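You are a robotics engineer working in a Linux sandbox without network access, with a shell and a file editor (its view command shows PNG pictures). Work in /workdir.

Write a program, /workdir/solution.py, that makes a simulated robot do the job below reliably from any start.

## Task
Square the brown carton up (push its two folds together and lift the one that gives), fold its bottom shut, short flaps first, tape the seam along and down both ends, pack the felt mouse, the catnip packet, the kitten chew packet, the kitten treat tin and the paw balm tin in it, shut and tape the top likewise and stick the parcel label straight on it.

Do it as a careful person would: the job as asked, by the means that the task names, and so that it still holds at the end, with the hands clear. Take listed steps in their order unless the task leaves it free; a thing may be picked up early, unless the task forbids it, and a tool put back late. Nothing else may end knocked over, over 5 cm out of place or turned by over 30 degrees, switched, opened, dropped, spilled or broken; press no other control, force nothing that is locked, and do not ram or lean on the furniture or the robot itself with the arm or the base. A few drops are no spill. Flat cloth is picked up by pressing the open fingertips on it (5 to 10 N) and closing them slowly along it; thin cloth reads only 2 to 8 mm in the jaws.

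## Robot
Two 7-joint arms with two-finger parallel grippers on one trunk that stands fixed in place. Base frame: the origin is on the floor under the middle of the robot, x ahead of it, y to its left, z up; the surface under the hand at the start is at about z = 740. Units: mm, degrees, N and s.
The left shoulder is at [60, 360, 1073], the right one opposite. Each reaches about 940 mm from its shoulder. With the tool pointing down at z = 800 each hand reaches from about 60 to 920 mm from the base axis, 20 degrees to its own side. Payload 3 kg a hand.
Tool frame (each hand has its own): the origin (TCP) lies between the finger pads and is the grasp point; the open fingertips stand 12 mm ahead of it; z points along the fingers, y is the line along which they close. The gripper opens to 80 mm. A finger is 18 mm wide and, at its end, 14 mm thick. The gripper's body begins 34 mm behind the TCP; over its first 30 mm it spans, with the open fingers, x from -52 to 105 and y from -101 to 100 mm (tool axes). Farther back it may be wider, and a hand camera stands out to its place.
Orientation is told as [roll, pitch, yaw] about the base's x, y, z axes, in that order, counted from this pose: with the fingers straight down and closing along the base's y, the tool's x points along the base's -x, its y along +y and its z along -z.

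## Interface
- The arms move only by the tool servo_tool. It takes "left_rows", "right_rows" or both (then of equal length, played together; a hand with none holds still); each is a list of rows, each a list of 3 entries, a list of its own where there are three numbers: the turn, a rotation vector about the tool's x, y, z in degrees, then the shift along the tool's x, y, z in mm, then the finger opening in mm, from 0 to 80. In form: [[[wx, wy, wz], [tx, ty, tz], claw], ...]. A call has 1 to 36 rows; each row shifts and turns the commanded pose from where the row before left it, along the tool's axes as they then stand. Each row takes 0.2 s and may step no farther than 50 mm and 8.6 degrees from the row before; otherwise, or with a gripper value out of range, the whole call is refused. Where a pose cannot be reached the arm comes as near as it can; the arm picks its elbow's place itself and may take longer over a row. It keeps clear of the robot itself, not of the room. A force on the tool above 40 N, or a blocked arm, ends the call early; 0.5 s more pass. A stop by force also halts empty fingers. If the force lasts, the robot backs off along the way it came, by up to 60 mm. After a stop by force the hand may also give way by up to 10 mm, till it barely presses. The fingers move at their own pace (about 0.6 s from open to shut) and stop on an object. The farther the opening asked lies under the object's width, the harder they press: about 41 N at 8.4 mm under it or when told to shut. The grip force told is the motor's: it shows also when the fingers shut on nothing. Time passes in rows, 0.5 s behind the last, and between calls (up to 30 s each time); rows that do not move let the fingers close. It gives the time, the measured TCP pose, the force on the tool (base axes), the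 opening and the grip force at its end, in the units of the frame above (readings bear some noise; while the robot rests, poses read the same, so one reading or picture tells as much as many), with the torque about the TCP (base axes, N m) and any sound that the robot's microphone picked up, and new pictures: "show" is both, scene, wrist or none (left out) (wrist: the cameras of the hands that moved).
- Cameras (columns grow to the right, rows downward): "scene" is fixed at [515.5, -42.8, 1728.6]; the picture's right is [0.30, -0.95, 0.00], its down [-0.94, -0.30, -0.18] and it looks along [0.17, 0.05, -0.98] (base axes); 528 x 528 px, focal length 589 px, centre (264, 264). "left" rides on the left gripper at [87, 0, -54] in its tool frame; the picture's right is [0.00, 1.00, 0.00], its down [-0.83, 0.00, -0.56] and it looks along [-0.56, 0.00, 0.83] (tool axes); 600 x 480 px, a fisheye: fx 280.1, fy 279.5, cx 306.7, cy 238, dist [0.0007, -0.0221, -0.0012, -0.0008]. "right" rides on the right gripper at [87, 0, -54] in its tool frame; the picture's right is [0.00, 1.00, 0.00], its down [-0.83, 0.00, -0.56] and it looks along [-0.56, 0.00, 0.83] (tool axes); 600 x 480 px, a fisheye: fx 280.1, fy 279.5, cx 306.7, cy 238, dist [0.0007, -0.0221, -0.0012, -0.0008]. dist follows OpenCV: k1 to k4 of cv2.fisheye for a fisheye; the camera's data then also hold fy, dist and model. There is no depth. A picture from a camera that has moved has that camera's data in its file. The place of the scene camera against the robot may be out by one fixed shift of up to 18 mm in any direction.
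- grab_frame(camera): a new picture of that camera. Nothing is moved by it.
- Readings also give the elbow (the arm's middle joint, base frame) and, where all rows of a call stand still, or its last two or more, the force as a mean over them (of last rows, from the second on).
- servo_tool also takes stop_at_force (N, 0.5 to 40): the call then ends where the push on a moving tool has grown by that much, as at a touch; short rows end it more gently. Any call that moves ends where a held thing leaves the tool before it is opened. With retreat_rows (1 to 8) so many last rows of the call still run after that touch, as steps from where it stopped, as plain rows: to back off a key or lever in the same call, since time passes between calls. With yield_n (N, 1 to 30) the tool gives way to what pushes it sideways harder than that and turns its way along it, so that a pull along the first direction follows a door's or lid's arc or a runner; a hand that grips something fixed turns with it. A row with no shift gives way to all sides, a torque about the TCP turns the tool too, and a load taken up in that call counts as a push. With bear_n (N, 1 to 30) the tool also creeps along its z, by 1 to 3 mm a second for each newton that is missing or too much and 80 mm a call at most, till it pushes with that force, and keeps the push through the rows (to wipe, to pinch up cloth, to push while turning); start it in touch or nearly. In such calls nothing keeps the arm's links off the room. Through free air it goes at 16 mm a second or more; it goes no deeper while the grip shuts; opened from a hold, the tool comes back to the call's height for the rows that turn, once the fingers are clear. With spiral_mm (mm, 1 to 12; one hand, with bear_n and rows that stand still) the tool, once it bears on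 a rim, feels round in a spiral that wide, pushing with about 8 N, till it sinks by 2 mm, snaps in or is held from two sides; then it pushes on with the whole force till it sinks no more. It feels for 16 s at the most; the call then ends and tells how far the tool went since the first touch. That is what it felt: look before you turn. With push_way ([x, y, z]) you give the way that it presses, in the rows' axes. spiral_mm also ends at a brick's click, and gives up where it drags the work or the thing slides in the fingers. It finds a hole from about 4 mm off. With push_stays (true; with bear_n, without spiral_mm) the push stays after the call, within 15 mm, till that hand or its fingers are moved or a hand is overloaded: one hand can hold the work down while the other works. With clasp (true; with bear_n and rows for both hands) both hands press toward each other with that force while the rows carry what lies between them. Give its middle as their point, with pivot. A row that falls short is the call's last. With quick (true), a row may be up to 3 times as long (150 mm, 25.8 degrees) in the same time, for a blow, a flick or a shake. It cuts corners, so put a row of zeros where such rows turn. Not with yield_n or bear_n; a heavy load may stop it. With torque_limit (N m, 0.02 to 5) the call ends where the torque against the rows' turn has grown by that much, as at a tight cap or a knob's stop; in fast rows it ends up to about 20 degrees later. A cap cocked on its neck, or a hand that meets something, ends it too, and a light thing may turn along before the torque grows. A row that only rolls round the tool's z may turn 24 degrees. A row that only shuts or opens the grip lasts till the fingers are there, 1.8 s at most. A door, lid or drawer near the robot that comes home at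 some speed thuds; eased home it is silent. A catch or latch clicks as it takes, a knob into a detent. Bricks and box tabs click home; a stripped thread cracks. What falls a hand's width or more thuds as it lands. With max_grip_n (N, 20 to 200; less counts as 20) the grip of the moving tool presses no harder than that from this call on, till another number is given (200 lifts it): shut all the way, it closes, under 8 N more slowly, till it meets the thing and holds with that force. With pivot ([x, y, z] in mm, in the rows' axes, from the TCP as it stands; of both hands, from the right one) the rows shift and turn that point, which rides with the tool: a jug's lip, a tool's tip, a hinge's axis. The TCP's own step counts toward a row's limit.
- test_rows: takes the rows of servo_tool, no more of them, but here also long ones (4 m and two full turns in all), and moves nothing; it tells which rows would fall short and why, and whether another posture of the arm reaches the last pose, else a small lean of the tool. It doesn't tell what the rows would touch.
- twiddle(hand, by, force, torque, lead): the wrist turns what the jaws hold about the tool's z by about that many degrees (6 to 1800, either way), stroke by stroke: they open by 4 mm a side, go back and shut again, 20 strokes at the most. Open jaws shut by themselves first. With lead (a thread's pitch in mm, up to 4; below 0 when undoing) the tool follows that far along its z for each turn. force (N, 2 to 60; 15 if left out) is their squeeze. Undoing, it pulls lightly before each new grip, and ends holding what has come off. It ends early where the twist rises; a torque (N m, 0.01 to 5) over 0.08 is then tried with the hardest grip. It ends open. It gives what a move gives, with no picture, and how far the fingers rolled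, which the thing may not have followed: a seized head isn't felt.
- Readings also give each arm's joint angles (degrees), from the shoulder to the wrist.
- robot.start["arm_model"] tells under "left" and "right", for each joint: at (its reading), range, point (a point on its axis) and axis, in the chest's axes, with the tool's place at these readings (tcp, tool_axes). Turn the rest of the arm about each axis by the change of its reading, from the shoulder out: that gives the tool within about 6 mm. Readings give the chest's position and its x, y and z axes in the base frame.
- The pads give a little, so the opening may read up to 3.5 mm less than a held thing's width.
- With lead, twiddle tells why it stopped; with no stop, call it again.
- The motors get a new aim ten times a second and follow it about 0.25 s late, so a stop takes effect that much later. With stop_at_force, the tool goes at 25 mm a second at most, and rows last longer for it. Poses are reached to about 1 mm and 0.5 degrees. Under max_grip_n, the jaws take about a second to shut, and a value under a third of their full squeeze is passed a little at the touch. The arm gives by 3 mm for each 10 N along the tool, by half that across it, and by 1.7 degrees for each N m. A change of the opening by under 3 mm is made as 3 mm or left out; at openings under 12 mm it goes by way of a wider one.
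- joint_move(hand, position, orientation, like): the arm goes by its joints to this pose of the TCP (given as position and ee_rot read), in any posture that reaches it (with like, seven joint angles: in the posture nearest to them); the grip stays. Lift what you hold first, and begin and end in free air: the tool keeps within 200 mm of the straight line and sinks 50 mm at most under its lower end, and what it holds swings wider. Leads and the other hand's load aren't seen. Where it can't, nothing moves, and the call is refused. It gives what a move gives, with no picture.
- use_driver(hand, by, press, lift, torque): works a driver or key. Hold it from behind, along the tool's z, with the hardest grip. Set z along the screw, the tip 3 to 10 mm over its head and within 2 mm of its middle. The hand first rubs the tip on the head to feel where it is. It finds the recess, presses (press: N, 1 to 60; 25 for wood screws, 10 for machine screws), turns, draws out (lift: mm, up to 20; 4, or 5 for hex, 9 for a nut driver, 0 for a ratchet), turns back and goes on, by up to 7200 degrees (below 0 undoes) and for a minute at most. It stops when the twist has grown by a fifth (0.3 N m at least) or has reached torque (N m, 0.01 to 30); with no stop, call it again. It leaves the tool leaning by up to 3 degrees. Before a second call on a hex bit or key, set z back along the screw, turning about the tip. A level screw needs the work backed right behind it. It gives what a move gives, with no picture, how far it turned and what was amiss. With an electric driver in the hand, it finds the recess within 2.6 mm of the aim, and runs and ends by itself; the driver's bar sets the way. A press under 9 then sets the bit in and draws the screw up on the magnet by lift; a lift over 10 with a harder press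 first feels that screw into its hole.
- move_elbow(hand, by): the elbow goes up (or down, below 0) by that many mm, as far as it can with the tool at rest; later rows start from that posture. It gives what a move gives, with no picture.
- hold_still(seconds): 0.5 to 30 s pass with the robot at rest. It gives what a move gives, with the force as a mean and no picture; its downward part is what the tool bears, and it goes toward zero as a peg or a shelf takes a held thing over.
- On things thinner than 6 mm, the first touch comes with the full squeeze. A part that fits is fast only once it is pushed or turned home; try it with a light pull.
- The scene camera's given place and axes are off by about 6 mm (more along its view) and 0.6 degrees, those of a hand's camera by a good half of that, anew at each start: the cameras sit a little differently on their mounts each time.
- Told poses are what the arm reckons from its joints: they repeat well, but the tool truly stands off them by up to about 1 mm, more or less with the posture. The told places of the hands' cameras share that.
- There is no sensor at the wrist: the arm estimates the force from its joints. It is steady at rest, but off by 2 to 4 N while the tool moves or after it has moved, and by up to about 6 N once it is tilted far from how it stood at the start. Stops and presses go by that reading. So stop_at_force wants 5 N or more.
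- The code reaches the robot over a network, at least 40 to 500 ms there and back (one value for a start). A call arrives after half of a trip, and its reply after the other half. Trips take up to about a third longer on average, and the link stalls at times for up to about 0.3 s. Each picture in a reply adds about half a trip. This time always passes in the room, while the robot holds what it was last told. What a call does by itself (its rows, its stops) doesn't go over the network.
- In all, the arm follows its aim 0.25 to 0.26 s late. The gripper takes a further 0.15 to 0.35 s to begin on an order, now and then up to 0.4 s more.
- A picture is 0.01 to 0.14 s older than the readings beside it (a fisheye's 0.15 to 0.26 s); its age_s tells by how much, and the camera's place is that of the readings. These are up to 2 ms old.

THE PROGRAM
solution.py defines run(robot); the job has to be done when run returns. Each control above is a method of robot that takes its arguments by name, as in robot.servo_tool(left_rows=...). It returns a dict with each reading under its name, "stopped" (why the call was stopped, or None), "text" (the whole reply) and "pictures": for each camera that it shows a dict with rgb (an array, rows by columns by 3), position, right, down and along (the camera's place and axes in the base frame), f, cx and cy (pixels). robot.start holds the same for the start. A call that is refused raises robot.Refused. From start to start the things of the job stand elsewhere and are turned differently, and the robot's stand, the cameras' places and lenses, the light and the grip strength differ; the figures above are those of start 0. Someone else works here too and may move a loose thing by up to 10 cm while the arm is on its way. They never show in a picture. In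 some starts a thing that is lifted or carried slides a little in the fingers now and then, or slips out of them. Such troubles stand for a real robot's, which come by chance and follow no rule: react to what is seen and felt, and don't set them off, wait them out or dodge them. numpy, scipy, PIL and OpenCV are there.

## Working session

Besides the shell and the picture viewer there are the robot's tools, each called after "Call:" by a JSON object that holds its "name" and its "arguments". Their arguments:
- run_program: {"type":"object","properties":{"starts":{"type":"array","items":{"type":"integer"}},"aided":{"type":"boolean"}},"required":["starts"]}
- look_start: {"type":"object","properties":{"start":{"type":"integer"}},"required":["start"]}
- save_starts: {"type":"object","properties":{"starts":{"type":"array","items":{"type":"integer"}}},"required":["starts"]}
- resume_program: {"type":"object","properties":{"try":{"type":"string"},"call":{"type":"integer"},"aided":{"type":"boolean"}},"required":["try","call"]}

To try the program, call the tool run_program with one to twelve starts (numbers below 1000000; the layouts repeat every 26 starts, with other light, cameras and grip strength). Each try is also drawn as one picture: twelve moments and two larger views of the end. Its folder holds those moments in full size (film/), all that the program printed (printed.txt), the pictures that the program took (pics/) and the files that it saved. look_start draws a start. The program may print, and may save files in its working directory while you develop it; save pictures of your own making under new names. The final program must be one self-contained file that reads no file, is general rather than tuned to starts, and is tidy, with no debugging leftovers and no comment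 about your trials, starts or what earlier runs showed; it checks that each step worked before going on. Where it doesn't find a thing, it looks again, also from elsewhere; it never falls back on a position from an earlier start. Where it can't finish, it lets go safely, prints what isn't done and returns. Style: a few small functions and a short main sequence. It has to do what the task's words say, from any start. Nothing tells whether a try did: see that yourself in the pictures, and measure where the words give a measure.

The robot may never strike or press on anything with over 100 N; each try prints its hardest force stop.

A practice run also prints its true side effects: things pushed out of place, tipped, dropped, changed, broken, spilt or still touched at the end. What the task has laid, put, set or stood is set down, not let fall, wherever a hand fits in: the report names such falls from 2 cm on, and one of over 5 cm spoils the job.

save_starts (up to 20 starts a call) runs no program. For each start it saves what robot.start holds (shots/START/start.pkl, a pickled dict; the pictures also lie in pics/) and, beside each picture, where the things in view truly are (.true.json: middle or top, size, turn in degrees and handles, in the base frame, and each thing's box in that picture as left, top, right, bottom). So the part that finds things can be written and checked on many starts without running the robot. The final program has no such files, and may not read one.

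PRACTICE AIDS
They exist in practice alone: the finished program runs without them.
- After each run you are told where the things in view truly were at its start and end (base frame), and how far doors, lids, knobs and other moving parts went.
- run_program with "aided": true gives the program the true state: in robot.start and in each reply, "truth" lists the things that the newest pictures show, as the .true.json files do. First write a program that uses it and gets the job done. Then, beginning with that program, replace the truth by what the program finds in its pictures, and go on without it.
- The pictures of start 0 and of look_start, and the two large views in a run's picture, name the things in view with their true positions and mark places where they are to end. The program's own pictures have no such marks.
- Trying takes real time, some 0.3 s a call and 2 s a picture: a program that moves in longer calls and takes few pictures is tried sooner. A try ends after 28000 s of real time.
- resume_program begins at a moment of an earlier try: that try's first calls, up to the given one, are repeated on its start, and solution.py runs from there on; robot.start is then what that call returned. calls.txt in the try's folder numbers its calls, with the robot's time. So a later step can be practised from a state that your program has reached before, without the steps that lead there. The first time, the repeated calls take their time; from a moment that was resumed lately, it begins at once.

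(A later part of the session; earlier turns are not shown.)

```bash
cd /workdir && cut -c1-210 runs/070_start104/log.txt
```

```text
   #2 NOTE taken
   #3 NOTE taken
   #5 NOTE taken
  cal (array([-1. , -0. ,  1.5]), np.float64(0.44236953362217984)) (array([-1. ,  0.2,  1. ]), np.float64(0.4382103521733202))
   #6 NOTE taken
  cal (array([-5.7, -1.2,  7.5]), np.float64(0.48279901367592853)) (array([-6.2, -1. ,  7.1]), np.float64(0.4866409958287825))
   #7 NOTE taken
SEE 1 #7 t=5 label [582.7 296.5  -0.3] q0.45 err [-0.3 -0.5]
   #8 NOTE taken
SEE 2 #8 t=5 tape gun [ 892.  -456.1   17.2] q0.31 err [1.9 1.4]
   #10 NOTE taken
   #11 NOTE taken
SEE 3 #11 t=12 flat carton [665.9 -18.2  -0.5  88. ] q0.19 err [-0.1 -0.2 -0.5]
   room 52.23818139682916 75.45417423772523 20.238181396829162
   #13 NOTE taken
   #14 NOTE taken
   wide search (array([664.1, -18. ,  -0. ,  88.1]), np.float64(0.14370883372113408)) (array([664.2, -17.2,   0.2,  88.1]), np.float64(0.15150608332583032))
SEE 4 #14 t=25 flat carton [664.2 -17.2   0.2  88.1] q0.15 err [-1.8  0.8  0.2]
at folds #16 t=36 l[663.1 104.9 754.6] F[-0.9 -0.2  1.4] w50 r[ 665.  -308.7  755. ] F[-0.9  0.1  0.3] w50
   #26 NOTE taken
   #27 NOTE taken
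SEE 5 #27 t=74 squared carton [ 660.6 -104.5   -0.2   18. ] q0.18 err [-0.4 -1.5 -0.2]
up #32 t=90 l[ 650.1  -40.3 1004.3] F[-0.8 -0.7 -2.8] w3 q[ 31  33   4  82  -2  65 -55] r[ 639.8 -339.8 1060.5] F[-0.8 -0.4  1.6] w80 q[-12   6  14 112  -2  61   3]
   #36 NOTE taken
   #37 NOTE taken
SEE 6 #37 t=97 carton [ 583.5 -119.3  -11.5   15.4   -1.3    0.1    1.7   -1. ] q0.16 err [ 2.1 -1.5 -0.5  0.6] bb0 bt0 fb0 lb0 rb0
   #41 NOTE taken
   #42 NOTE taken
SEE 7 #42 t=105 carton [ 572.1 -113.3  -11.7   13.6    0.4   -2.3    0.8    0. ] q0.16 err [-1.4 -0.  -0.7 -2. ] bb0 bt0 fb0 lb0 rb0
down [ 4.   0.2 63.9] #45 t=114 l[611.9 -35.2 980.4] F[-0.7 -1.6  0. ] w3 r[ 560.6 -196.  1016.1] F[-1.9  0.   5.4] w0
   #51 NOTE taken
SEE 8 #51 t=128 carton [ 573.6 -110.6  -11.7   14.9   -0.6   -1.2   -1.4  -28.9] q0.18 err [0.2 1.7 0.3 0.3] bb-29 fb0 lb0 lt0 rb0
   #56 NOTE taken
SEE 9 #56 t=147 carton [ 573.4 -112.7  -18.1    3.3   54.9   -0.5   -0.7  -31.7] q0.18 err [-0.2 -2.6  0.9  0.9] bb-29 fb-1 lb56 rb0 rt0
   #62 NOTE taken
SEE 10 #62 t=166 carton [ 573.4 -114.4  -19.     2.6   55.4   56.    -2.2  -29.6] q0.26 err [0.9 0.7 0.  0.3] bb-29 bt0 fb-1 lb56 rb56
   #69 NOTE taken
SEE 11 #69 t=185 carton [ 572.5 -119.2  -19.3    2.7   88.3   82.6   40.   -29.4] q0.24 err [-1.  -0.  -0.3  0.4] bb-29 fb34 ft2 lb88 rb82
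   #71 NOTE taken
SEE 12 #71 t=191 carton [ 574.  -116.3  -18.6    2.1   89.8   89.3   87.7  -29.1] q0.27 err [-1.  -0.3  0.4  0.1] bb-29 fb90 ft0 lb89 rb89 rt0
shut #74 t=200 l[496.3 -92.3 931.1] F[-2.1  1.2  8.7] w50 r[ 647.3 -179.   933.7] F[-1.3 -0.5 10.6] w0
   #77 NOTE taken
   #78 NOTE taken
SEE 13 #78 t=206 carton [ 574.6 -118.2  -17.8    2.6   89.5   89.6   87.8   88.3] q0.25 err [0.1 0.2 0.2 0.7] bb90 fb90 lb89 lt0 rb89
   #80 NOTE taken
SEE 14 #80 t=210 tape gun [ 892.2 -456.    17.2] q0.31 err 
   #82 NOTE taken
SEE 15 #82 t=214 tape gun [ 893.2 -455.3   17.2] q0.33 err [3.1 2.2]
  roller [127.6 -50.  -46. ] [126.7  -0.8 -50.2] F [ 0.4  1.4 -3.4] [-0.27, -0.26, 0.04] w 22.0  [-14  59  21  64  70  71 108]
  roller [125.1 -47.5 -46. ] [124.4  -0.6 -47.5] F [ 0.1  0.9 -2.6] [-0.32, -0.18, -0.03] w 22.0  [-14  58  21  65  70  70 108]
  roller [122.6 -45.  -46. ] [123.9  -0.8 -46.3] F [ 1.5 -1.3 -2.7] [-0.51, -0.5, -0.1] w 22.0  [-14  57  21  66  70  70 107]
  roller [120.1 -42.5 -46. ] [123.   -1.2 -44.3] F [ 3.1 -0.7 -2.2] [-0.6, -0.63, -0.21] w 22.0  rip [-14  56  21  68  71  70 107]
  roller [119.6 -12.  -46. ] [121.6  -1.5 -13.6] F [ 4.2 -0.3 -1.2] [-0.64, -0.6, -0.01] w 22.3  rip [-15  54  22  69  71  70 109]
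  roller [107.6  17.   -5. ] [107.6  -1.8  17.7] F [-1.1  1.5 -3.7] [-0.16, 0.01, -0.19] w 22.0  [-20  20  28 105  84  59  65]
  roller [103.6  11.    0. ] [103.2  -1.7  11.9] F [-0.6  0.8 -1.3] [-0.37, 0.12, -0.02] w 22.0  [-21  16  29 110  87  58  58]
  roller [103.6   8.3   0. ] [103.   -1.7  10.4] F [1.3 2.3 3.9] [-0.45, 0.23, 0.08] w 22.0  rip [-21  16  29 110  87  58  58]
  roller [103.6   6.9   0. ] [102.6  -2.1  10.1] F [1.8 2.4 7.5] [-0.47, 0.31, 0.1] w 22.0  [-21  16  29 110  87  58  58]
  roller [70.   6.6  0. ] [69.7 -2.6 10.2] F [0.6 0.6 7.3] [-0.33, 0.15, -0.09] w 22.0  rip [-21  11  30 116  91  58  56]
  roller [32.   6.4  0. ] [31.7 -3.  10.1] F [2.1 0.7 8.2] [-0.36, 0.12, 0.18] w 22.0  rip [-21   5  30 123  95  59  54]
  roller [-10.    6.4   0. ] [-10.5  -2.6  10.2] F [1.8 2.3 9.8] [-0.33, 0.23, -0.02] w 22.0  rip [-20  -2  31 130  99  60  52]
  roller [-60.    6.7   0. ] [-59.8  -2.7  10.1] F [0.8 0.8 8.8] [-0.39, 0.32, -0.03] w 22.0  rip, rip [-18 -10  31 138 104  62  52]
  roller [-107.6    6.6    0. ] [-108.    -2.6   10. ] F [0.1 0.6 6.5] [-0.05, 0.34, -0.08] w 22.0  rip [-15 -18  31 146 108  63  52]
  roller [-133.6   -8.    52. ] [-133.5   -1.2   -7.1] F [ 0.1  2.9 -3.2] [-0.17, 0.16, 0.01] w 22.0  [  0 -49  56 171 157  56  -1]
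hold #110 t=286 l[ 634.2 -137.8  931.5] F[-1.1 -0.9  2.3] w50 q[ 35  48   9  67  -7  65 -64] r[ 330.6  -31.2 1052.8] F[-2.   2.1 -1.7] w22 q[  0 -50  56 171 157  56   0]
  roller [-128.6  -10.    52. ] [-128.7   -1.1   -8.7] F [-0.8  2.6 -3.6] [-0.43, 0.18, -0.2] w 22.0  [ -1 -49  56 171 156  57  -1]
  roller [-126.1  -12.5   52. ] [-126.4   -1.4  -11.3] F [-0.1  3.4 -4. ] [-0.2, 0.3, 0.02] w 22.0  [ -2 -48  56 171 156  58  -1]
  roller [-123.6  -15.    52. ] [-125.    -1.3  -14.7] F [-3.7  1.6 -0.7] [-0.27, 0.59, 0.0] w 22.0  [ -2 -47  56 171 156  58  -2]
  roller [-121.1  -17.5   52. ] [-123.9   -1.1  -17. ] F [-3.3  3.1 -0.4] [-0.18, 0.71, 0.04] w 22.0  rip [ -3 -46  57 171 156  59  -2]
  roller [-119.1  -45.    52. ] [-120.5   -1.4  -43.9] F [-3.2  2.3 -2.8] [-0.06, 0.51, 0.02] w 22.6  [ -7 -41  60 171 159  63  -8]
   #116 NOTE heard: snap
  roller [-161.6   35.    10.  -105. ] [-160.1 -106.6   36.1] F [ 1.9  0.8 -2.2] [-0.35, 0.18, 0.1] w 22.0  snap [  3 -48   8 167  98  63  52]
   #126 NOTE taken
   #127 NOTE taken
SEE 16 #127 t=323 carton [ 575.4 -118.4  -17.7    2.6   89.8   90.1   88.4   89.9] q0.18 err [ 0.4 -0.2  0.3  1.1] bb90 fb90 lb89 lt0 rb89 rt0
   #128 NOTE taken
    tape [0.6 0.6 0.6 0.5 0.5 0.5]
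    tape [ 0.6 -0.  -0. ]
   #129 NOTE taken
    tape [0.5 0.5 0.5 0.5 0.5 0.5]
    tape [0.4 0.4 0.4]
   bare ['the near end']
clasp #137 t=346 l[547.9  -2.9 898. ] F[ 1.1  9.2 -0.3] w0 r[ 486.1 -194.9  897.9] F[-4.4 -8.1  2.8] w50
down #139 t=354 l[715.8 -20.8 917.9] F[-3.9  6.   6.2] w0 r[ 715.7 -222.2  915.8] F[ -0.6 -12.1   7.8] w52
   #144 NOTE taken
SEE 17 #144 t=365 lying carton [ 641.  -120.6    0.3   -2.2] q0.23 err [-0.6 -2.2 -0.3]
up #149 t=380 l[648.7 -40.5 921.9] F[-2.2 -0.2 -2. ] w3 q[  21   39   17   86  -13   57 -138] r[ 679.9 -400.1 1100.9] F[-1.9 -0.2  1.9] w50 q[ 3 12 -7 99  2 70 -5]
   #153 NOTE taken
   #154 NOTE taken
SEE 18 #154 t=387 carton [ 577.8 -113.1  -18.    -1.6   -0.9   -0.3   -0.7    2.1] q0.16 err [ 2.3  1.3 -0.   0.7] bb90 bt0 ft0 lt0 rt0
down [-1.8 -2.4 64.8] #157 t=395 l[599.7 -31.5 897.3] F[ 0.1 -1.  -1.4] w3 r[ 578.6 -204.8  931.3] F[-2.3 -0.9  5.1] w0
   #164 NOTE taken
   #165 NOTE taken
SEE 19 #165 t=414 catnip packet [835.3 312.  -88.4] q0.29 err [-0.7 -1. ]
   choice [180   0   0   0]
   #167 NOTE taken
SEE 20 #167 t=419 catnip packet [836.  313.7 -88.7] q0.31 err [0.  0.7]
   choice [180   0   0   0]
   grip 43.1 11.8
   grip 43.1 12.0
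rest 783.7 #177 t=445 l[ 543.1 -126.   783.5] F[-2.  -1.1  0.2] w43 q[ 28  66  24  59 -11  82 -60]
swept #182 t=456 l[ 567.1 -133.4  777.3] F[-0.1 -2.5 -0.5] w80 q[ 28  53  19  85 -22  45 -52]
   #186 NOTE taken
SEE 21 #186 t=462 carton [ 576.3 -113.5  -17.9   -2.1   -1.1   -0.6   -0.1  -28.7] q0.18 err [0.3 0.8 0.1 0.5] bt-29 fb90 ft0 lt0 rt0
   packed catnip[-79. -29. -70.] y-108 t0
   #188 NOTE taken
   #189 NOTE taken
SEE 22 #189 t=467 paw balm tin [754.2 214.2 -89.2] q0.19 err [-1.8 -0.8]
   choice [210   0   0  12]
   #191 NOTE taken
SEE 23 #191 t=472 paw balm tin [756.4 215.7 -45. ] q0.20 err [0.4 0.7]
   choice [165   0   0  12]
   grip 40.9 21.1
   grip 40.9 20.5
rest 779.4 #201 t=500 l[560.4 -73.8 779.6] F[-0.1 -1.8  1.1] w41 q[ 43  60  -3  65   1  82 111]
swept #206 t=510 l[582.4 -81.5 777.1] F[-0.8 -1.9 -1.8] w72 q[ 59  52 -20  88   7  48 113]
   #210 NOTE taken
SEE 24 #210 t=516 carton [ 578.4 -119.1  -19.1   -2.5   -2.2   -1.5   -0.1  -29. ] q0.21 err [ 1.4 -0.2 -0.1 -0.2] bb90 bt-29 ft0 lt-1 rt0
   packed catnip[-80. -29. -70.] y-109 t0 balm[-80.  41. -72.] y38 t0
   #212 NOTE taken
   #213 NOTE taken
SEE 25 #213 t=519 felt mouse [680. 174.   0.] q0.23 err [19.  1.]
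   choice [180 -20   0 -10]
   #215 NOTE taken
SEE 26 #215 t=523 felt mouse [680. 173.   0.] q0.00 err [19.  0.]
   choice [180 -20   0 -10]
   grip 20.5 8.0
   #220 NOTE stopped in row 1 (left hand): the held thing left the tool; the commanded pose is now the measured one
FAILED #220 t=532 stopped in row 1 (left hand): the held thing left the tool; the commanded pose is now the measured one | move:141 < nudge:159 < pick:930 < pack:973 < stage_a:1062
end #220 t=532 l[679.9 173.1 771.3] F[-1.6 -1.7 -1.1] w17 q[24 47 -8 93  7 50 -7] r[ 639.3 -480.  1079.4] F[-0.5 -0.3  1.4] w0 q[   0    7  -12  108    2   64 -103]
   #221 NOTE taken
   #222 NOTE taken
   #223 NOTE taken
SEE 27 #223 t=532 failed None q0.00 err 
```

```bash
cd /workdir && for s in 28 29; do cut -c1-200 runs/070_start$s/log.txt | tail -n +3; done; grep -A60 'squared' runs/070_start30/log.txt | cut -c1-190
```

```text
   #5 NOTE taken
  cal (array([-3.3,  1.4,  2.3]), np.float64(0.4479345596368252)) (array([-2.9,  1.5,  2.3]), np.float64(0.4366621424783128))
   #6 NOTE taken
  cal (array([-1.8, -1.5, -5.4]), np.float64(0.42458190537303586)) (array([-1.6, -1.8, -5.5]), np.float64(0.4387584567118642))
   #7 NOTE taken
SEE 1 #7 t=5 label [587.5 250.2  -0.9] q0.42 err [ 0.5 -1.8]
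   #8 NOTE taken
SEE 2 #8 t=5 tape gun [ 830.8 -478.2    1.2] q0.30 err [1.2 1.4]
   #10 NOTE taken
   #11 NOTE taken
SEE 3 #11 t=11 flat carton [709.6 -42.3 -17.6  88.2] q0.18 err [-3.4  0.7  0.4]
   room 21.83999046487463 29.73379438431232 -3.9469019597188435
   #13 NOTE taken
   #14 NOTE taken
   wide search (array([710.7, -41.8, -17.6,  87.2]), np.float64(0.14663491177065968)) (array([710.4, -41.7, -17.5,  87.1]), np.float64(0.14425384496178262))
SEE 4 #14 t=25 flat carton [710.7 -41.8 -17.6  87.2] q0.15 err [-2.3  1.2  0.4]
at folds #16 t=37 l[748.2  75.  759.4] F[0.3 3.8 7.3] w50 r[ 621.6 -320.6  755.1] F[-0.5  0.   1.3] w50
   #20 NOTE stopped in row 6 (left hand): the force on the tool passed its limit at 44 N (the readings are from after the stop); the commanded pose is now the measured one
FAILED #20 t=64 stopped in row 6 (left hand): the force on the tool passed its limit at 44 N (the readings are from after the stop); the commanded pose is now the measured one | move:141 < follow:514 
end #20 t=64 l[660.9  19.5 783.2] F[ 1.3 -1.6  2.5] w50 q[-11  56  40 103   3  19 -80] r[ 660.4 -235.4  923.8] F[-2.5  0.8  4. ] w50 q[-20  24  30 115   5  42 -86]
   #21 NOTE taken
   #22 NOTE taken
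   #23 NOTE taken
SEE 5 #23 t=64 failed None q0.00 err 
   #5 NOTE taken
  cal (array([-2.7,  2.9,  2.2]), np.float64(0.4462830939057595)) (array([-2.2,  3. ,  2.1]), np.float64(0.45183816333561916))
   #6 NOTE taken
  cal (array([-4.4,  0.1, -1.3]), np.float64(0.4324326425898829)) (array([-5.6,  0.3, -2. ]), np.float64(0.4331018841866239))
   #7 NOTE taken
SEE 1 #7 t=4 label [582.4 298.2  -0.3] q0.48 err [-0.6  1.2]
   #8 NOTE taken
SEE 2 #8 t=4 tape gun [ 816.3 -410.7   10.3] q0.32 err [-0.9  0.5]
   #10 NOTE taken
   #11 NOTE taken
SEE 3 #11 t=8 flat carton [671.5 -19.8   7.1  88. ] q0.19 err [-1.5 -3.8  0.1]
   room 51.5384389717164 -2.21483711648159 26.876638044098996
   #19 NOTE taken
   #20 NOTE taken
SEE 4 #20 t=32 flat carton [673.8 -14.8   7.4  87.3] q0.18 err [0.8 0.2 0.4]
   #22 NOTE taken
   #23 NOTE taken
SEE 5 #23 t=34 flat carton [674.6 -15.    7.4  87.6] q0.17 err [ 1.6 -0.   0.4]
   #25 NOTE stopped in row 8 (right hand): the force on the tool passed its limit at 40 N (the readings are from after the stop); the commanded pose is now the measured one
FAILED #25 t=40 stopped in row 8 (right hand): the force on the tool passed its limit at 40 N (the readings are from after the stop); the commanded pose is now the measured one | move:141 < square_up:
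end #25 t=40 l[658.3 105.8 754.8] F[1.  0.7 0.5] w50 q[ 18  49   8  93 -25  50 -40] r[ 713.3 -306.   764.3] F[1.8 1.  0.3] w50 q[  5  45   2  99 -27  38 -69]
   #26 NOTE taken
   #27 NOTE taken
   #28 NOTE taken
SEE 6 #28 t=40 failed None q0.00 err 
SEE 5 #27 t=65 squared carton [ 660.  -109.6   -0.1   18.4] q0.19 err [ 2.   1.4 -0.1]
up #32 t=78 l[ 651.   -39.  1004.5] F[-0.4 -0.8  0. ] w4 q[ 31  32   4  82  -2  65 -55] r[ 639.7 -340.1 1059.8] F[ 1.1 -0.3  0.2] w80 q[-15   6  18 113  -2  61   4]
   #36 NOTE taken
   #37 NOTE taken
SEE 6 #37 t=86 carton [ 583.9 -116.6  -11.3   14.5   -0.4   -0.5   -0.5    0.6] q0.17 err [ 0.5  2.1 -0.3 -0.3] bb0 bt0 fb0 lb0 rb0
   #41 NOTE taken
   #42 NOTE taken
SEE 7 #42 t=93 carton [ 575.8 -115.4  -11.4   14.4   -0.6   -0.9    0.1    0.4] q0.16 err [ 0.8  0.6 -0.4 -0.9] bb0 bt0 fb0 lb0 rb0
down [ 0.  -0.3 60.8] #45 t=100 l[612.9 -37.2 977.3] F[1.4 0.2 1.6] w4 r[ 561.3 -199.9 1015.2] F[-0.6 -0.4  3.8] w0
   #51 NOTE taken
SEE 8 #51 t=113 carton [ 574.8 -116.1  -11.2   15.4   -0.1   -1.3   -1.5  -29.7] q0.21 err [-0.2 -1.  -0.2  0.1] bb-29 fb0 lb0 lt0 rb0
   #56 NOTE taken
SEE 9 #56 t=129 carton [ 574.3 -117.   -18.7    2.    55.4   -0.4   -1.1  -31.7] q0.21 err [ 0.3 -2.1 -0.7 -1. ] bb-29 fb-1 lb55 rb0 rt0
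   #62 NOTE taken
SEE 10 #62 t=145 carton [ 573.9 -118.7  -18.6    2.5   55.    55.9   -3.2  -30.3] q0.27 err [-0.1 -0.8 -0.6 -0.5] bb-29 bt0 fb-1 lb55 rb55
   #69 NOTE taken
SEE 11 #69 t=162 carton [ 573.8 -123.   -18.8    2.5   87.6   81.4   39.9  -29.5] q0.24 err [ 0.8 -0.1  0.2  0.5] bb-29 fb34 ft2 lb88 rb82
   #71 NOTE taken
SEE 12 #71 t=167 carton [ 575.5 -118.7  -17.9    2.2   89.1   88.2   87.1  -29.2] q0.27 err [ 2.  -0.4  0.1  0.2] bb-29 fb90 ft1 lb89 rb89 rt0
shut #74 t=176 l[498.1 -96.1 931.1] F[ 1.8 -0.1 10.4] w49 r[ 650.5 -181.7  933.4] F[ 0.3  0.9 10.6] w0
   #77 NOTE taken
   #78 NOTE taken
SEE 13 #78 t=181 carton [ 572.5 -121.7  -15.4    2.6   89.4   90.    87.5   88.8] q0.23 err [ 1.1  1.6 -0.4 -0.2] bb90 fb90 lb89 lt0 rb89
   #80 NOTE taken
SEE 14 #80 t=185 tape gun [ 814.  -469.9    9.8] q0.30 err 
   #82 NOTE taken
SEE 15 #82 t=187 tape gun [ 816.2 -468.9    9.6] q0.31 err [3.2 2.2]
  roller [127.6 -50.  -46. ] [126.8  -1.1 -48.9] F [0.6 0.9 1.6] [-0.89, -0.03, -0.17] w 22.0  [-12  61  19  60  70  74 110]
  roller [125.1 -47.5 -46. ] [124.9  -1.4 -46.6] F [0.2 1.2 0.5] [-0.87, -0.09, -0.28] w 22.0  [-12  60  19  61  70  74 110]
  roller [122.6 -45.  -46. ] [122.3  -0.9 -45. ] F [2.2 0.3 0.3] [-0.89, -0.26, -0.25] w 22.0  [-12  59  19  63  70  73 109]
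  roller [120.1 -42.5 -46. ] [122.2  -1.2 -43.5] F [ 4.3  0.2 -0.2] [-0.87, -0.51, -0.42] w 22.0  rip [-12  58  19  64  71  73 108]
  roller [119.6 -12.  -46. ] [121.6  -1.2 -12.7] F [ 4.3 -0.3 -0.9] [-0.8, -0.45, -0.25] w 22.0  rip [-12  56  20  65  70  73 110]
  roller [107.6  17.   -5. ] [107.5  -0.7  18.2] F [0.1 1.6 0.4] [-0.72, 0.13, -0.34] w 22.0  [-18  21  26 104  83  62  65]
  roller [103.6  11.    0. ] [103.7  -1.8  11.4] F [1.4 2.2 0.5] [-0.83, 0.15, -0.16] w 22.0  [-19  17  26 109  86  61  58]
  roller [103.6   8.3   0. ] [103.9  -1.3   9.2] F [1.5 0.7 1.2] [-0.81, 0.17, -0.08] w 22.0  [-18  17  26 109  86  61  58]
  roller [103.6   6.    0. ] [104.   -1.5   8.9] F [2.  1.2 6.2] [-0.85, 0.19, -0.1] w 22.0  rip [-18  17  26 109  86  61  58]
  roller [70.   5.4  0. ] [70.6 -2.9  9.1] F [3.2 1.5 8.3] [-0.79, 0.15, -0.03] w 22.0  rip [-19  12  27 115  88  61  56]
  roller [32.   5.5  0. ] [32.4 -2.9  9.1] F [2.4 1.2 6.6] [-0.77, 0.27, -0.01] w 22.0  rip [-19   6  28 123  92  62  54]
  roller [-10.    5.3   0. ] [-9.3 -2.9  8.8] F [ 3.9 -0.6  8.1] [-0.82, 0.41, 0.1] w 22.0  rip [-18  -1  28 130  96  63  53]
  roller [-60.    5.3   0. ] [-59.8  -3.3   8.9] F [3.  0.8 8.8] [-0.88, 0.32, -0.05] w 22.0  rip, rip [-17  -9  28 138 101  64  52]
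  roller [-107.6    5.4    0. ] [-108.1   -3.1    8.7] F [1.9 1.1 7. ] [-0.92, 0.43, -0.15] w 22.0  rip [-16 -18  31 146 105  66  52]
  roller [-133.6   -8.    52. ] [-133.4   -1.    -5.8] F [1.2 1.1 2.1] [-0.92, 0.49, 0.0] w 22.0  [  5 -48  47 174 151  58  -3]
hold #110 t=253 l[ 633.3 -138.   930.7] F[1.  0.  2.7] w50 q[ 36  48   8  68  -7  65 -61] r[ 325.1  -45.1 1054. ] F[0.7 1.8 1.5] w22 q[  5 -48  47 174 151  58  -3]
  roller [-128.6  -10.    52. ] [-128.4   -1.1   -7.2] F [0.5 1.9 1.4] [-0.88, 0.45, -0.18] w 22.0  [  4 -47  47 174 150  59  -3]
  roller [-126.1  -12.5   52. ] [-126.    -0.9   -9.5] F [0.9 0.5 1. ] [-0.82, 0.44, -0.04] w 22.0  [  3 -46  47 173 150  59  -4]
  roller [-123.6  -15.    52. ] [-124.3   -0.8   -9.7] F [-2.8  3.   7.4] [-1.07, 0.36, -0.12] w 22.0  rip [  2 -46  48 173 150  59  -4]
  roller [-121.1  -17.5   52. ] [-120.9   -0.1  -10.3] F [-5.1  4.  10.4] [-1.13, 0.24, -0.28] w 22.0  [  2 -45  48 173 150  60  -6]
  roller [-118.6  -20.    52. ] [-117.4    0.3  -10.9] F [-5.4  3.3 11.8] [-1.31, -0.14, -0.29] w 22.0  [  1 -44  48 173 150  61  -7]
  roller [-116.1  -22.5   52. ] [-114.8    2.4  -12.2] F [-8.1  2.6 14.5] [-1.23, -0.44, -0.26] w 22.0  [  0 -43  48 173 150  62  -8]
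  roller [-113.6  -25.    52. ] [-112.3    2.5  -14.3] F [-10.1   4.7  15.3] [-1.16, -0.34, -0.31] w 22.4  [ -1 -42  48 173 150  62  -9]
  roller [-111.1  -27.5   52. ] [-109.7    3.   -16.5] F [-8.   3.1 13.8] [-1.03, -0.5, -0.21] w 22.8  [ -2 -41  48 172 150  63 -10]
FAILED #118 t=262 the roller does not meet the near wall | tape_seam:809 < tape_shut:839 < stage_a:1060
end #118 t=262 l[ 633.3 -138.   930.7] F[2.7 0.7 5.9] w49 q[ 36  48   8  67  -7  65 -61] r[ 344.4  -48.3 1039.4] F[-8.   3.1 13.8] w23 q[ -2 -41  48 172 150  63 -10]
   #119 NOTE taken
   #120 NOTE taken
   #121 NOTE taken
SEE 16 #121 t=262 failed None q0.00 err 
```

```bash
cd /workdir && cat b.sh && wc -l src/*.py && cat src/a_base.py src/dev.py src/z_main.py
```

```text
cat src/a_base.py src/dev.py $(ls src/[b-y]_*.py) ${1:-src/z_main.py} > solution.py; python3 -c "import ast;ast.parse(open('solution.py').read())"
  177 src/a_base.py
  176 src/b_eyes.py
  313 src/c_carton.py
  130 src/d_tape.py
   49 src/dev.py
  134 src/e_pack.py
   63 src/f_label.py
   31 src/z_main.py
 1073 total
from collections import namedtuple

import cv2
import numpy as np
from scipy.ndimage import gaussian_filter1d
from scipy.spatial.transform import Rotation

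# Poses are 4x4 matrices; lengths are in mm, angles in degrees.
X, Y, Z = np.eye(3)
HANDS = ('left', 'right')
TABLE = 740.0


class Trouble(Exception):
    """A step did not work."""


def sin(a):
    return np.sin(np.radians(a))


def cos(a):
    return np.cos(np.radians(a))


def unit(v):
    return np.asarray(v, float) / np.linalg.norm(v)


def frame(point=(0, 0, 0), axes=np.eye(3)):
    pose = np.eye(4)
    pose[:3, :3], pose[:3, 3] = axes, point
    return pose


def shift(x=0.0, y=0.0, z=0.0):
    return frame((x, y, z))


def turn(axis, angle):
    return frame(axes=Rotation.from_rotvec(unit(axis) * angle, degrees=True).as_matrix())


def level(x, y, z, yaw):
    return shift(x, y, z) @ turn(Z, yaw)


def heading(pose):
    return np.degrees(np.arctan2(pose[1, 0], pose[0, 0]))


def apply(pose, points):
    return np.asarray(points, float) @ pose[:3, :3].T + pose[:3, 3]


def inverse(pose):
    return np.linalg.inv(pose)


def along(base, x=0.0, y=0.0, z=0.0):
    """A shift along the axes of `base`."""
    return frame(base[:3, :3] @ (x, y, z))


def swing(pose):
    return Rotation.from_matrix(pose[:3, :3]).as_rotvec(degrees=True)


def between(a, b, part):
    partial = Rotation.from_rotvec(swing(inverse(a) @ b) * part, degrees=True).as_matrix()
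    return frame(a[:3, 3] + (b[:3, 3] - a[:3, 3]) * part, a[:3, :3] @ partial)


def hand(point, pointing=-Z, camera=-X, touch=(0, 0, 0)):
    """The tool pose that puts the tool's own point `touch` at `point`."""
    z = unit(pointing)
    x = unit(camera - z * (z @ camera))
    return frame(point, np.column_stack([x, np.cross(z, x), z])) @ frame(-np.array(touch, float))


TIP, BACK_EDGE = (0, 0, 12), (-9, 0, 12)
DOWN = hand((0, 0, 0))


class Arms:
    """Moves the hands along poses and keeps the newest readings."""

    def __init__(self, robot):
        self.robot, self.last = robot, dict(robot.start)
        self.claw = {h: min(80.0, self.last[h + '_width']) for h in HANDS}
        self.aim = {h: self.pose(h) for h in HANDS}
        self.camera_offset = {h: np.zeros(3) for h in HANDS}
        self.heard = ''

    def pose(self, h):
        axes = Rotation.from_euler('xyz', self.last[h + '_ee_rot'], degrees=True).as_matrix()
        return frame(self.last[h + '_position'], axes) @ DOWN

    def force(self, h):
        return np.array(self.last[h + '_wrist_force'])

    def width(self, h):
        return self.last[h + '_width']

    def call(self, control, **arguments):
        try:
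            reply = getattr(self.robot, control)(**arguments)
        except self.robot.Refused as why:
            raise Trouble('the robot refused a move: %s' % why)
        self.last.update(reply)
        self.heard += ''.join(line for line in reply['text'].split('\n') if line.startswith('heard'))
        note(self, reply)  # DEV
        return reply

    def move(self, step=45, angle=8, feel=None, grip=None, **ways):
        """Lead each named hand through its list of poses, or of (pose, opening), in step with the other.

        With `feel` the move ends at a touch of that force, and True tells so."""
        ways = {h: way if isinstance(way, list) else [way] for h, way in ways.items()}
        track = {h: [(self.aim[h], self.claw[h])] for h in ways}
        for i in range(max(map(len, ways.values()))):
            goal = {h: way[min(i, len(way) - 1)] for h, way in ways.items()}
            goal = {h: g if isinstance(g, tuple) else (g, track[h][-1][1]) for h, g in goal.items()}
            gaps = [inverse(track[h][-1][0]) @ goal[h][0] for h in ways]
            count = int(max(max(np.linalg.norm(g[:3, 3]) / step, np.linalg.norm(swing(g)) / angle) for g in gaps) - 1e-6) + 1
            for h in ways:
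                start = track[h][-1][0]
                track[h] += [(between(start, goal[h][0], (k + 1) / count), goal[h][1]) for k in range(count)]
        options = {name: value for name, value in (('stop_at_force', feel), ('max_grip_n', grip)) if value}
        for first in range(0, len(track[next(iter(ways))]) - 1, 36):
            for h in ways:
                part = track[h][first:first + 37]
                gaps = [inverse(a[0]) @ b[0] for a, b in zip(part, part[1:])]
                options[h + '_rows'] = [[swing(g).tolist(), g[:3, 3].tolist(), float(p[1])] for g, p in zip(gaps, part[1:])]
                self.aim[h], self.claw[h] = part[-1]
            reply = self.call('servo_tool', **options)
            if reply['stopped'] or 'short by' in reply['text']:
                self.aim.update({h: self.pose(h) for h in ways})
                if feel and reply['stopped']:
                    return True
                raise Trouble(reply['stopped'] or 'a pose was out of reach')
        return False

    def go(self, step=45, **ways):
        """Move through free air; there the readings tell where the hands are really aimed."""
        self.move(step, **ways)
        for h in ways:
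            self.aim[h] = frame(self.pose(h)[:3, 3], between(self.aim[h], self.pose(h), 0.5)[:3, :3])

    def travel(self, h, pose, opening=None):
        """Go to a pose with the fingers downward, turning the way round that the wrist allows."""
        stop = -55 if h == 'left' else 55
        old, new = [(heading(p) - stop) % 360 + stop for p in (self.aim[h], pose)]
        half = level(*(self.aim[h] + pose)[:3, 3] / 2, (old + new) / 2) @ turn(X, 180)
        way = [half, pose] if abs(new - old) > 150 else [pose]
        self.go(**{h: [(p, self.claw[h] if opening is None else opening) for p in way]})

    def nudge(self, step=45, **offsets):
        self.move(step, **{h: frame(offset) @ self.aim[h] for h, offset in offsets.items()})

    def touch(self, h, offset, force=5):
        """Go slowly by `offset` at the most, and tell the pose at which the hand met something."""
        if not self.move(1.5, feel=force, **{h: frame(offset) @ self.aim[h]}):
            raise Trouble('the hand met nothing where it should have')
        return self.aim[h]

    def jaws(self, h, opening, grip=None):
        self.move(grip=grip, **{h: (self.aim[h], opening)})
        return self.width(h)

    def jump(self, h, pose, posture):
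        """Go through free air by the joints, into the posture nearest to the given one."""
        angles = Rotation.from_matrix((pose @ DOWN)[:3, :3]).as_euler('xyz', degrees=True)
        self.call('joint_move', hand=h, position=pose[:3, 3].tolist(), orientation=angles.tolist(), like=list(posture))
        self.aim[h] = self.pose(h)


import pickle, warnings, sys, traceback, builtins
warnings.simplefilter('ignore')
np.set_printoptions(precision=1, suppress=True, linewidth=200)
COUNT = [0]; SAVED = [0]; QUALITY = [0]; SEEN = {'truth': {}, 'pics': {}, 'poses': {}}
LOG = open('log.txt', 'w')
def print(*a, loud=False):
    builtins.print(*a, file=LOG, flush=True)
    if loud: builtins.print(*a)
def note(a, rep):
    COUNT[0] += 1
    if rep.get('pictures'):
        SEEN['truth'].update({e['name']: e for e in rep.get('truth', [])})
        for h, p in rep['pictures'].items(): SEEN['pics'][h] = dict(p, rgb=cv2.imencode('.png', p['rgb'])[1]); SEEN['poses'][h] = a.pose(h) if h in HANDS else None
    for l in rep.get('text', '').split('\n'):
        if l.strip() and not l.startswith(('clock', 'left_', 'right_', 'chest', 'stops so far', 'left joints', 'right joints', 'hardest press', 'heard: rip')) and '.png' not in l and 'as much as was asked' not in l: print('   #%d NOTE' % COUNT[0], l[:200])
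def show(a, tag='', hs=HANDS, q=False):
    print(tag, '#%d t=%.0f' % (COUNT[0], a.last['clock']), *['%s%s F%s w%.0f%s' % (h[0], a.pose(h)[:3, 3], a.force(h), a.width(h), ' q%s' % np.round(a.last[h + '_joint angles']).astype(int) if q else '') for h in hs])
def tbox(T):
    c = T['brown carton']; yaw = (c['yaw'] + 90) % 180 - 90; F = level(*c['centre'], yaw)
    W = {k.split()[2]: apply(inverse(F), e['centre']) for k, e in T.items() if k.endswith('wall')}
    if 'back' in W: sk = np.degrees(np.arcsin(W['back'][0] / 170))
    elif W: w = next(iter(W.values())); sk = np.degrees(np.arcsin((w[0] - np.sign(w[0]) * 111.8) / 85))
    else: sk = 0
    return np.array([*apply(F, (85 * sin(sk), 85 * cos(sk) + 1.8, 0))[:2], yaw, sk])
def tflaps(T):
    return ' '.join('%s%d' % (''.join(w[0] for w in k.split()[2:4]), e['now']) for k, e in sorted(T.items()) if k.endswith('flap') and 'now' in e)
def report(a, name, found):
    T = SEEN['truth']; SAVED[0] += 1; err = ''
    if found is not None and np.ndim(found) == 2: found = np.array(spot(found))
    try:
        if name == 'carton': err = '%s %s' % (found[:4] - tbox(T), tflaps(T))
        elif name in ('flat carton', 'squared carton'): c = T['brown carton']; err = found[:3] - (*c['centre'][:2], c['yaw'] + 90)
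        elif name == 'lying carton': err = left_flap_tip(on_end_wall(*found), found[3], found[2])[:3, 3] + 43.3 * X - T['brown carton back top flap']['centre']
        elif name == 'tape gun': g = T['blue tape gun']; err = (level(*found[:2], 0, found[2]) @ shift(-141.5, 50.5))[:2, 3] - g['centre'][:2]
        elif name == 'label': err = found[:2] - T['parcel label']['centre'][:2]
        elif name in T: err = found[:2] - T[name]['centre'][:2]
    except Exception: pass
    print('SEE %d #%d t=%.0f %s %s q%.2f err %s' % (SAVED[0], COUNT[0], a.last['clock'], name, found, QUALITY[0], err))
    pickle.dump(dict(SEEN, tag=name, found=found, offset=a.camera_offset, width={h: a.width(h) for h in HANDS}), open('v%03d_%s.pkl' % (SAVED[0], name.split()[-1]), 'wb'))
    LAST[0] = T; QUALITY[0] = 0
    for k in SEEN: SEEN[k] = {}
LAST = [{}]
def packed(a, box):
    print('   packed', *['%s%s y%d t%d' % (g.name.split()[-2], apply(inverse(box), LAST[0][g.name]['centre']).round(), LAST[0][g.name]['yaw'], LAST[0][g.name].get('tilt', 0)) for g in GOODS if g.name in LAST[0] and LAST[0][g.name]['centre'][1] < 50])
def fail(a, why):
    print('FAILED #%d t=%.0f' % (COUNT[0], a.last['clock']), why, '|', ' < '.join('%s:%d' % (f.name, f.lineno) for f in traceback.extract_tb(why.__traceback__)[:0:-1]), loud=True)
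    show(a, 'end', q=True)
    for cam in HANDS + ('scene',): a.call('grab_frame', camera=cam)
    report(a, 'failed', None)
def survey(arms):
    """Calibrate the cameras, and find the label, the tape gun and the flat carton."""
    arms.go(**{h: (frame((*arms.aim[h][:2, 3], 1060), arms.aim[h][:3, :3]), 80) for h in HANDS})
    first = {h: calibrate(arms, h) for h in HANDS}
    arms.go(left=OVER_FEEDER, right=OVER_GUN)
    for h in HANDS:
        second = calibrate(arms, h); print('  cal', first[h], second)  # DEV
        arms.camera_offset[h] = max(first[h], second, key=lambda found: found[1])[0]
    label, gun = see_label(arms), see_gun(arms)
    arms.go(left=hand((680, 130, 1020), -Z, Y), right=hand((680, -200, 1020), -Z, -Y))
    return label, gun, see_flat(arms)


def stage_a(arms):
    label, gun, wall = survey(arms)
    tip, skew = square_up(arms, make_room(arms, wall, gun, label))
    box = shut_flaps(arms, stand_bottom_up(arms, tip, skew))
    box = tape_shut(arms, box)
    box = stand_upright(arms, lay_on_end_wall(arms, box)).frame
    box = pack(arms, box, label)
    box = slide_to_place(arms, shut_flaps(arms, Carton(box, -2, OPEN)))
    box = tape_shut(arms, box)
    label_box(arms, box)


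def run(robot):
    arms = Arms(robot)
    try:
        stage_a(arms)
    except Trouble as why:
        fail(arms, why)
```

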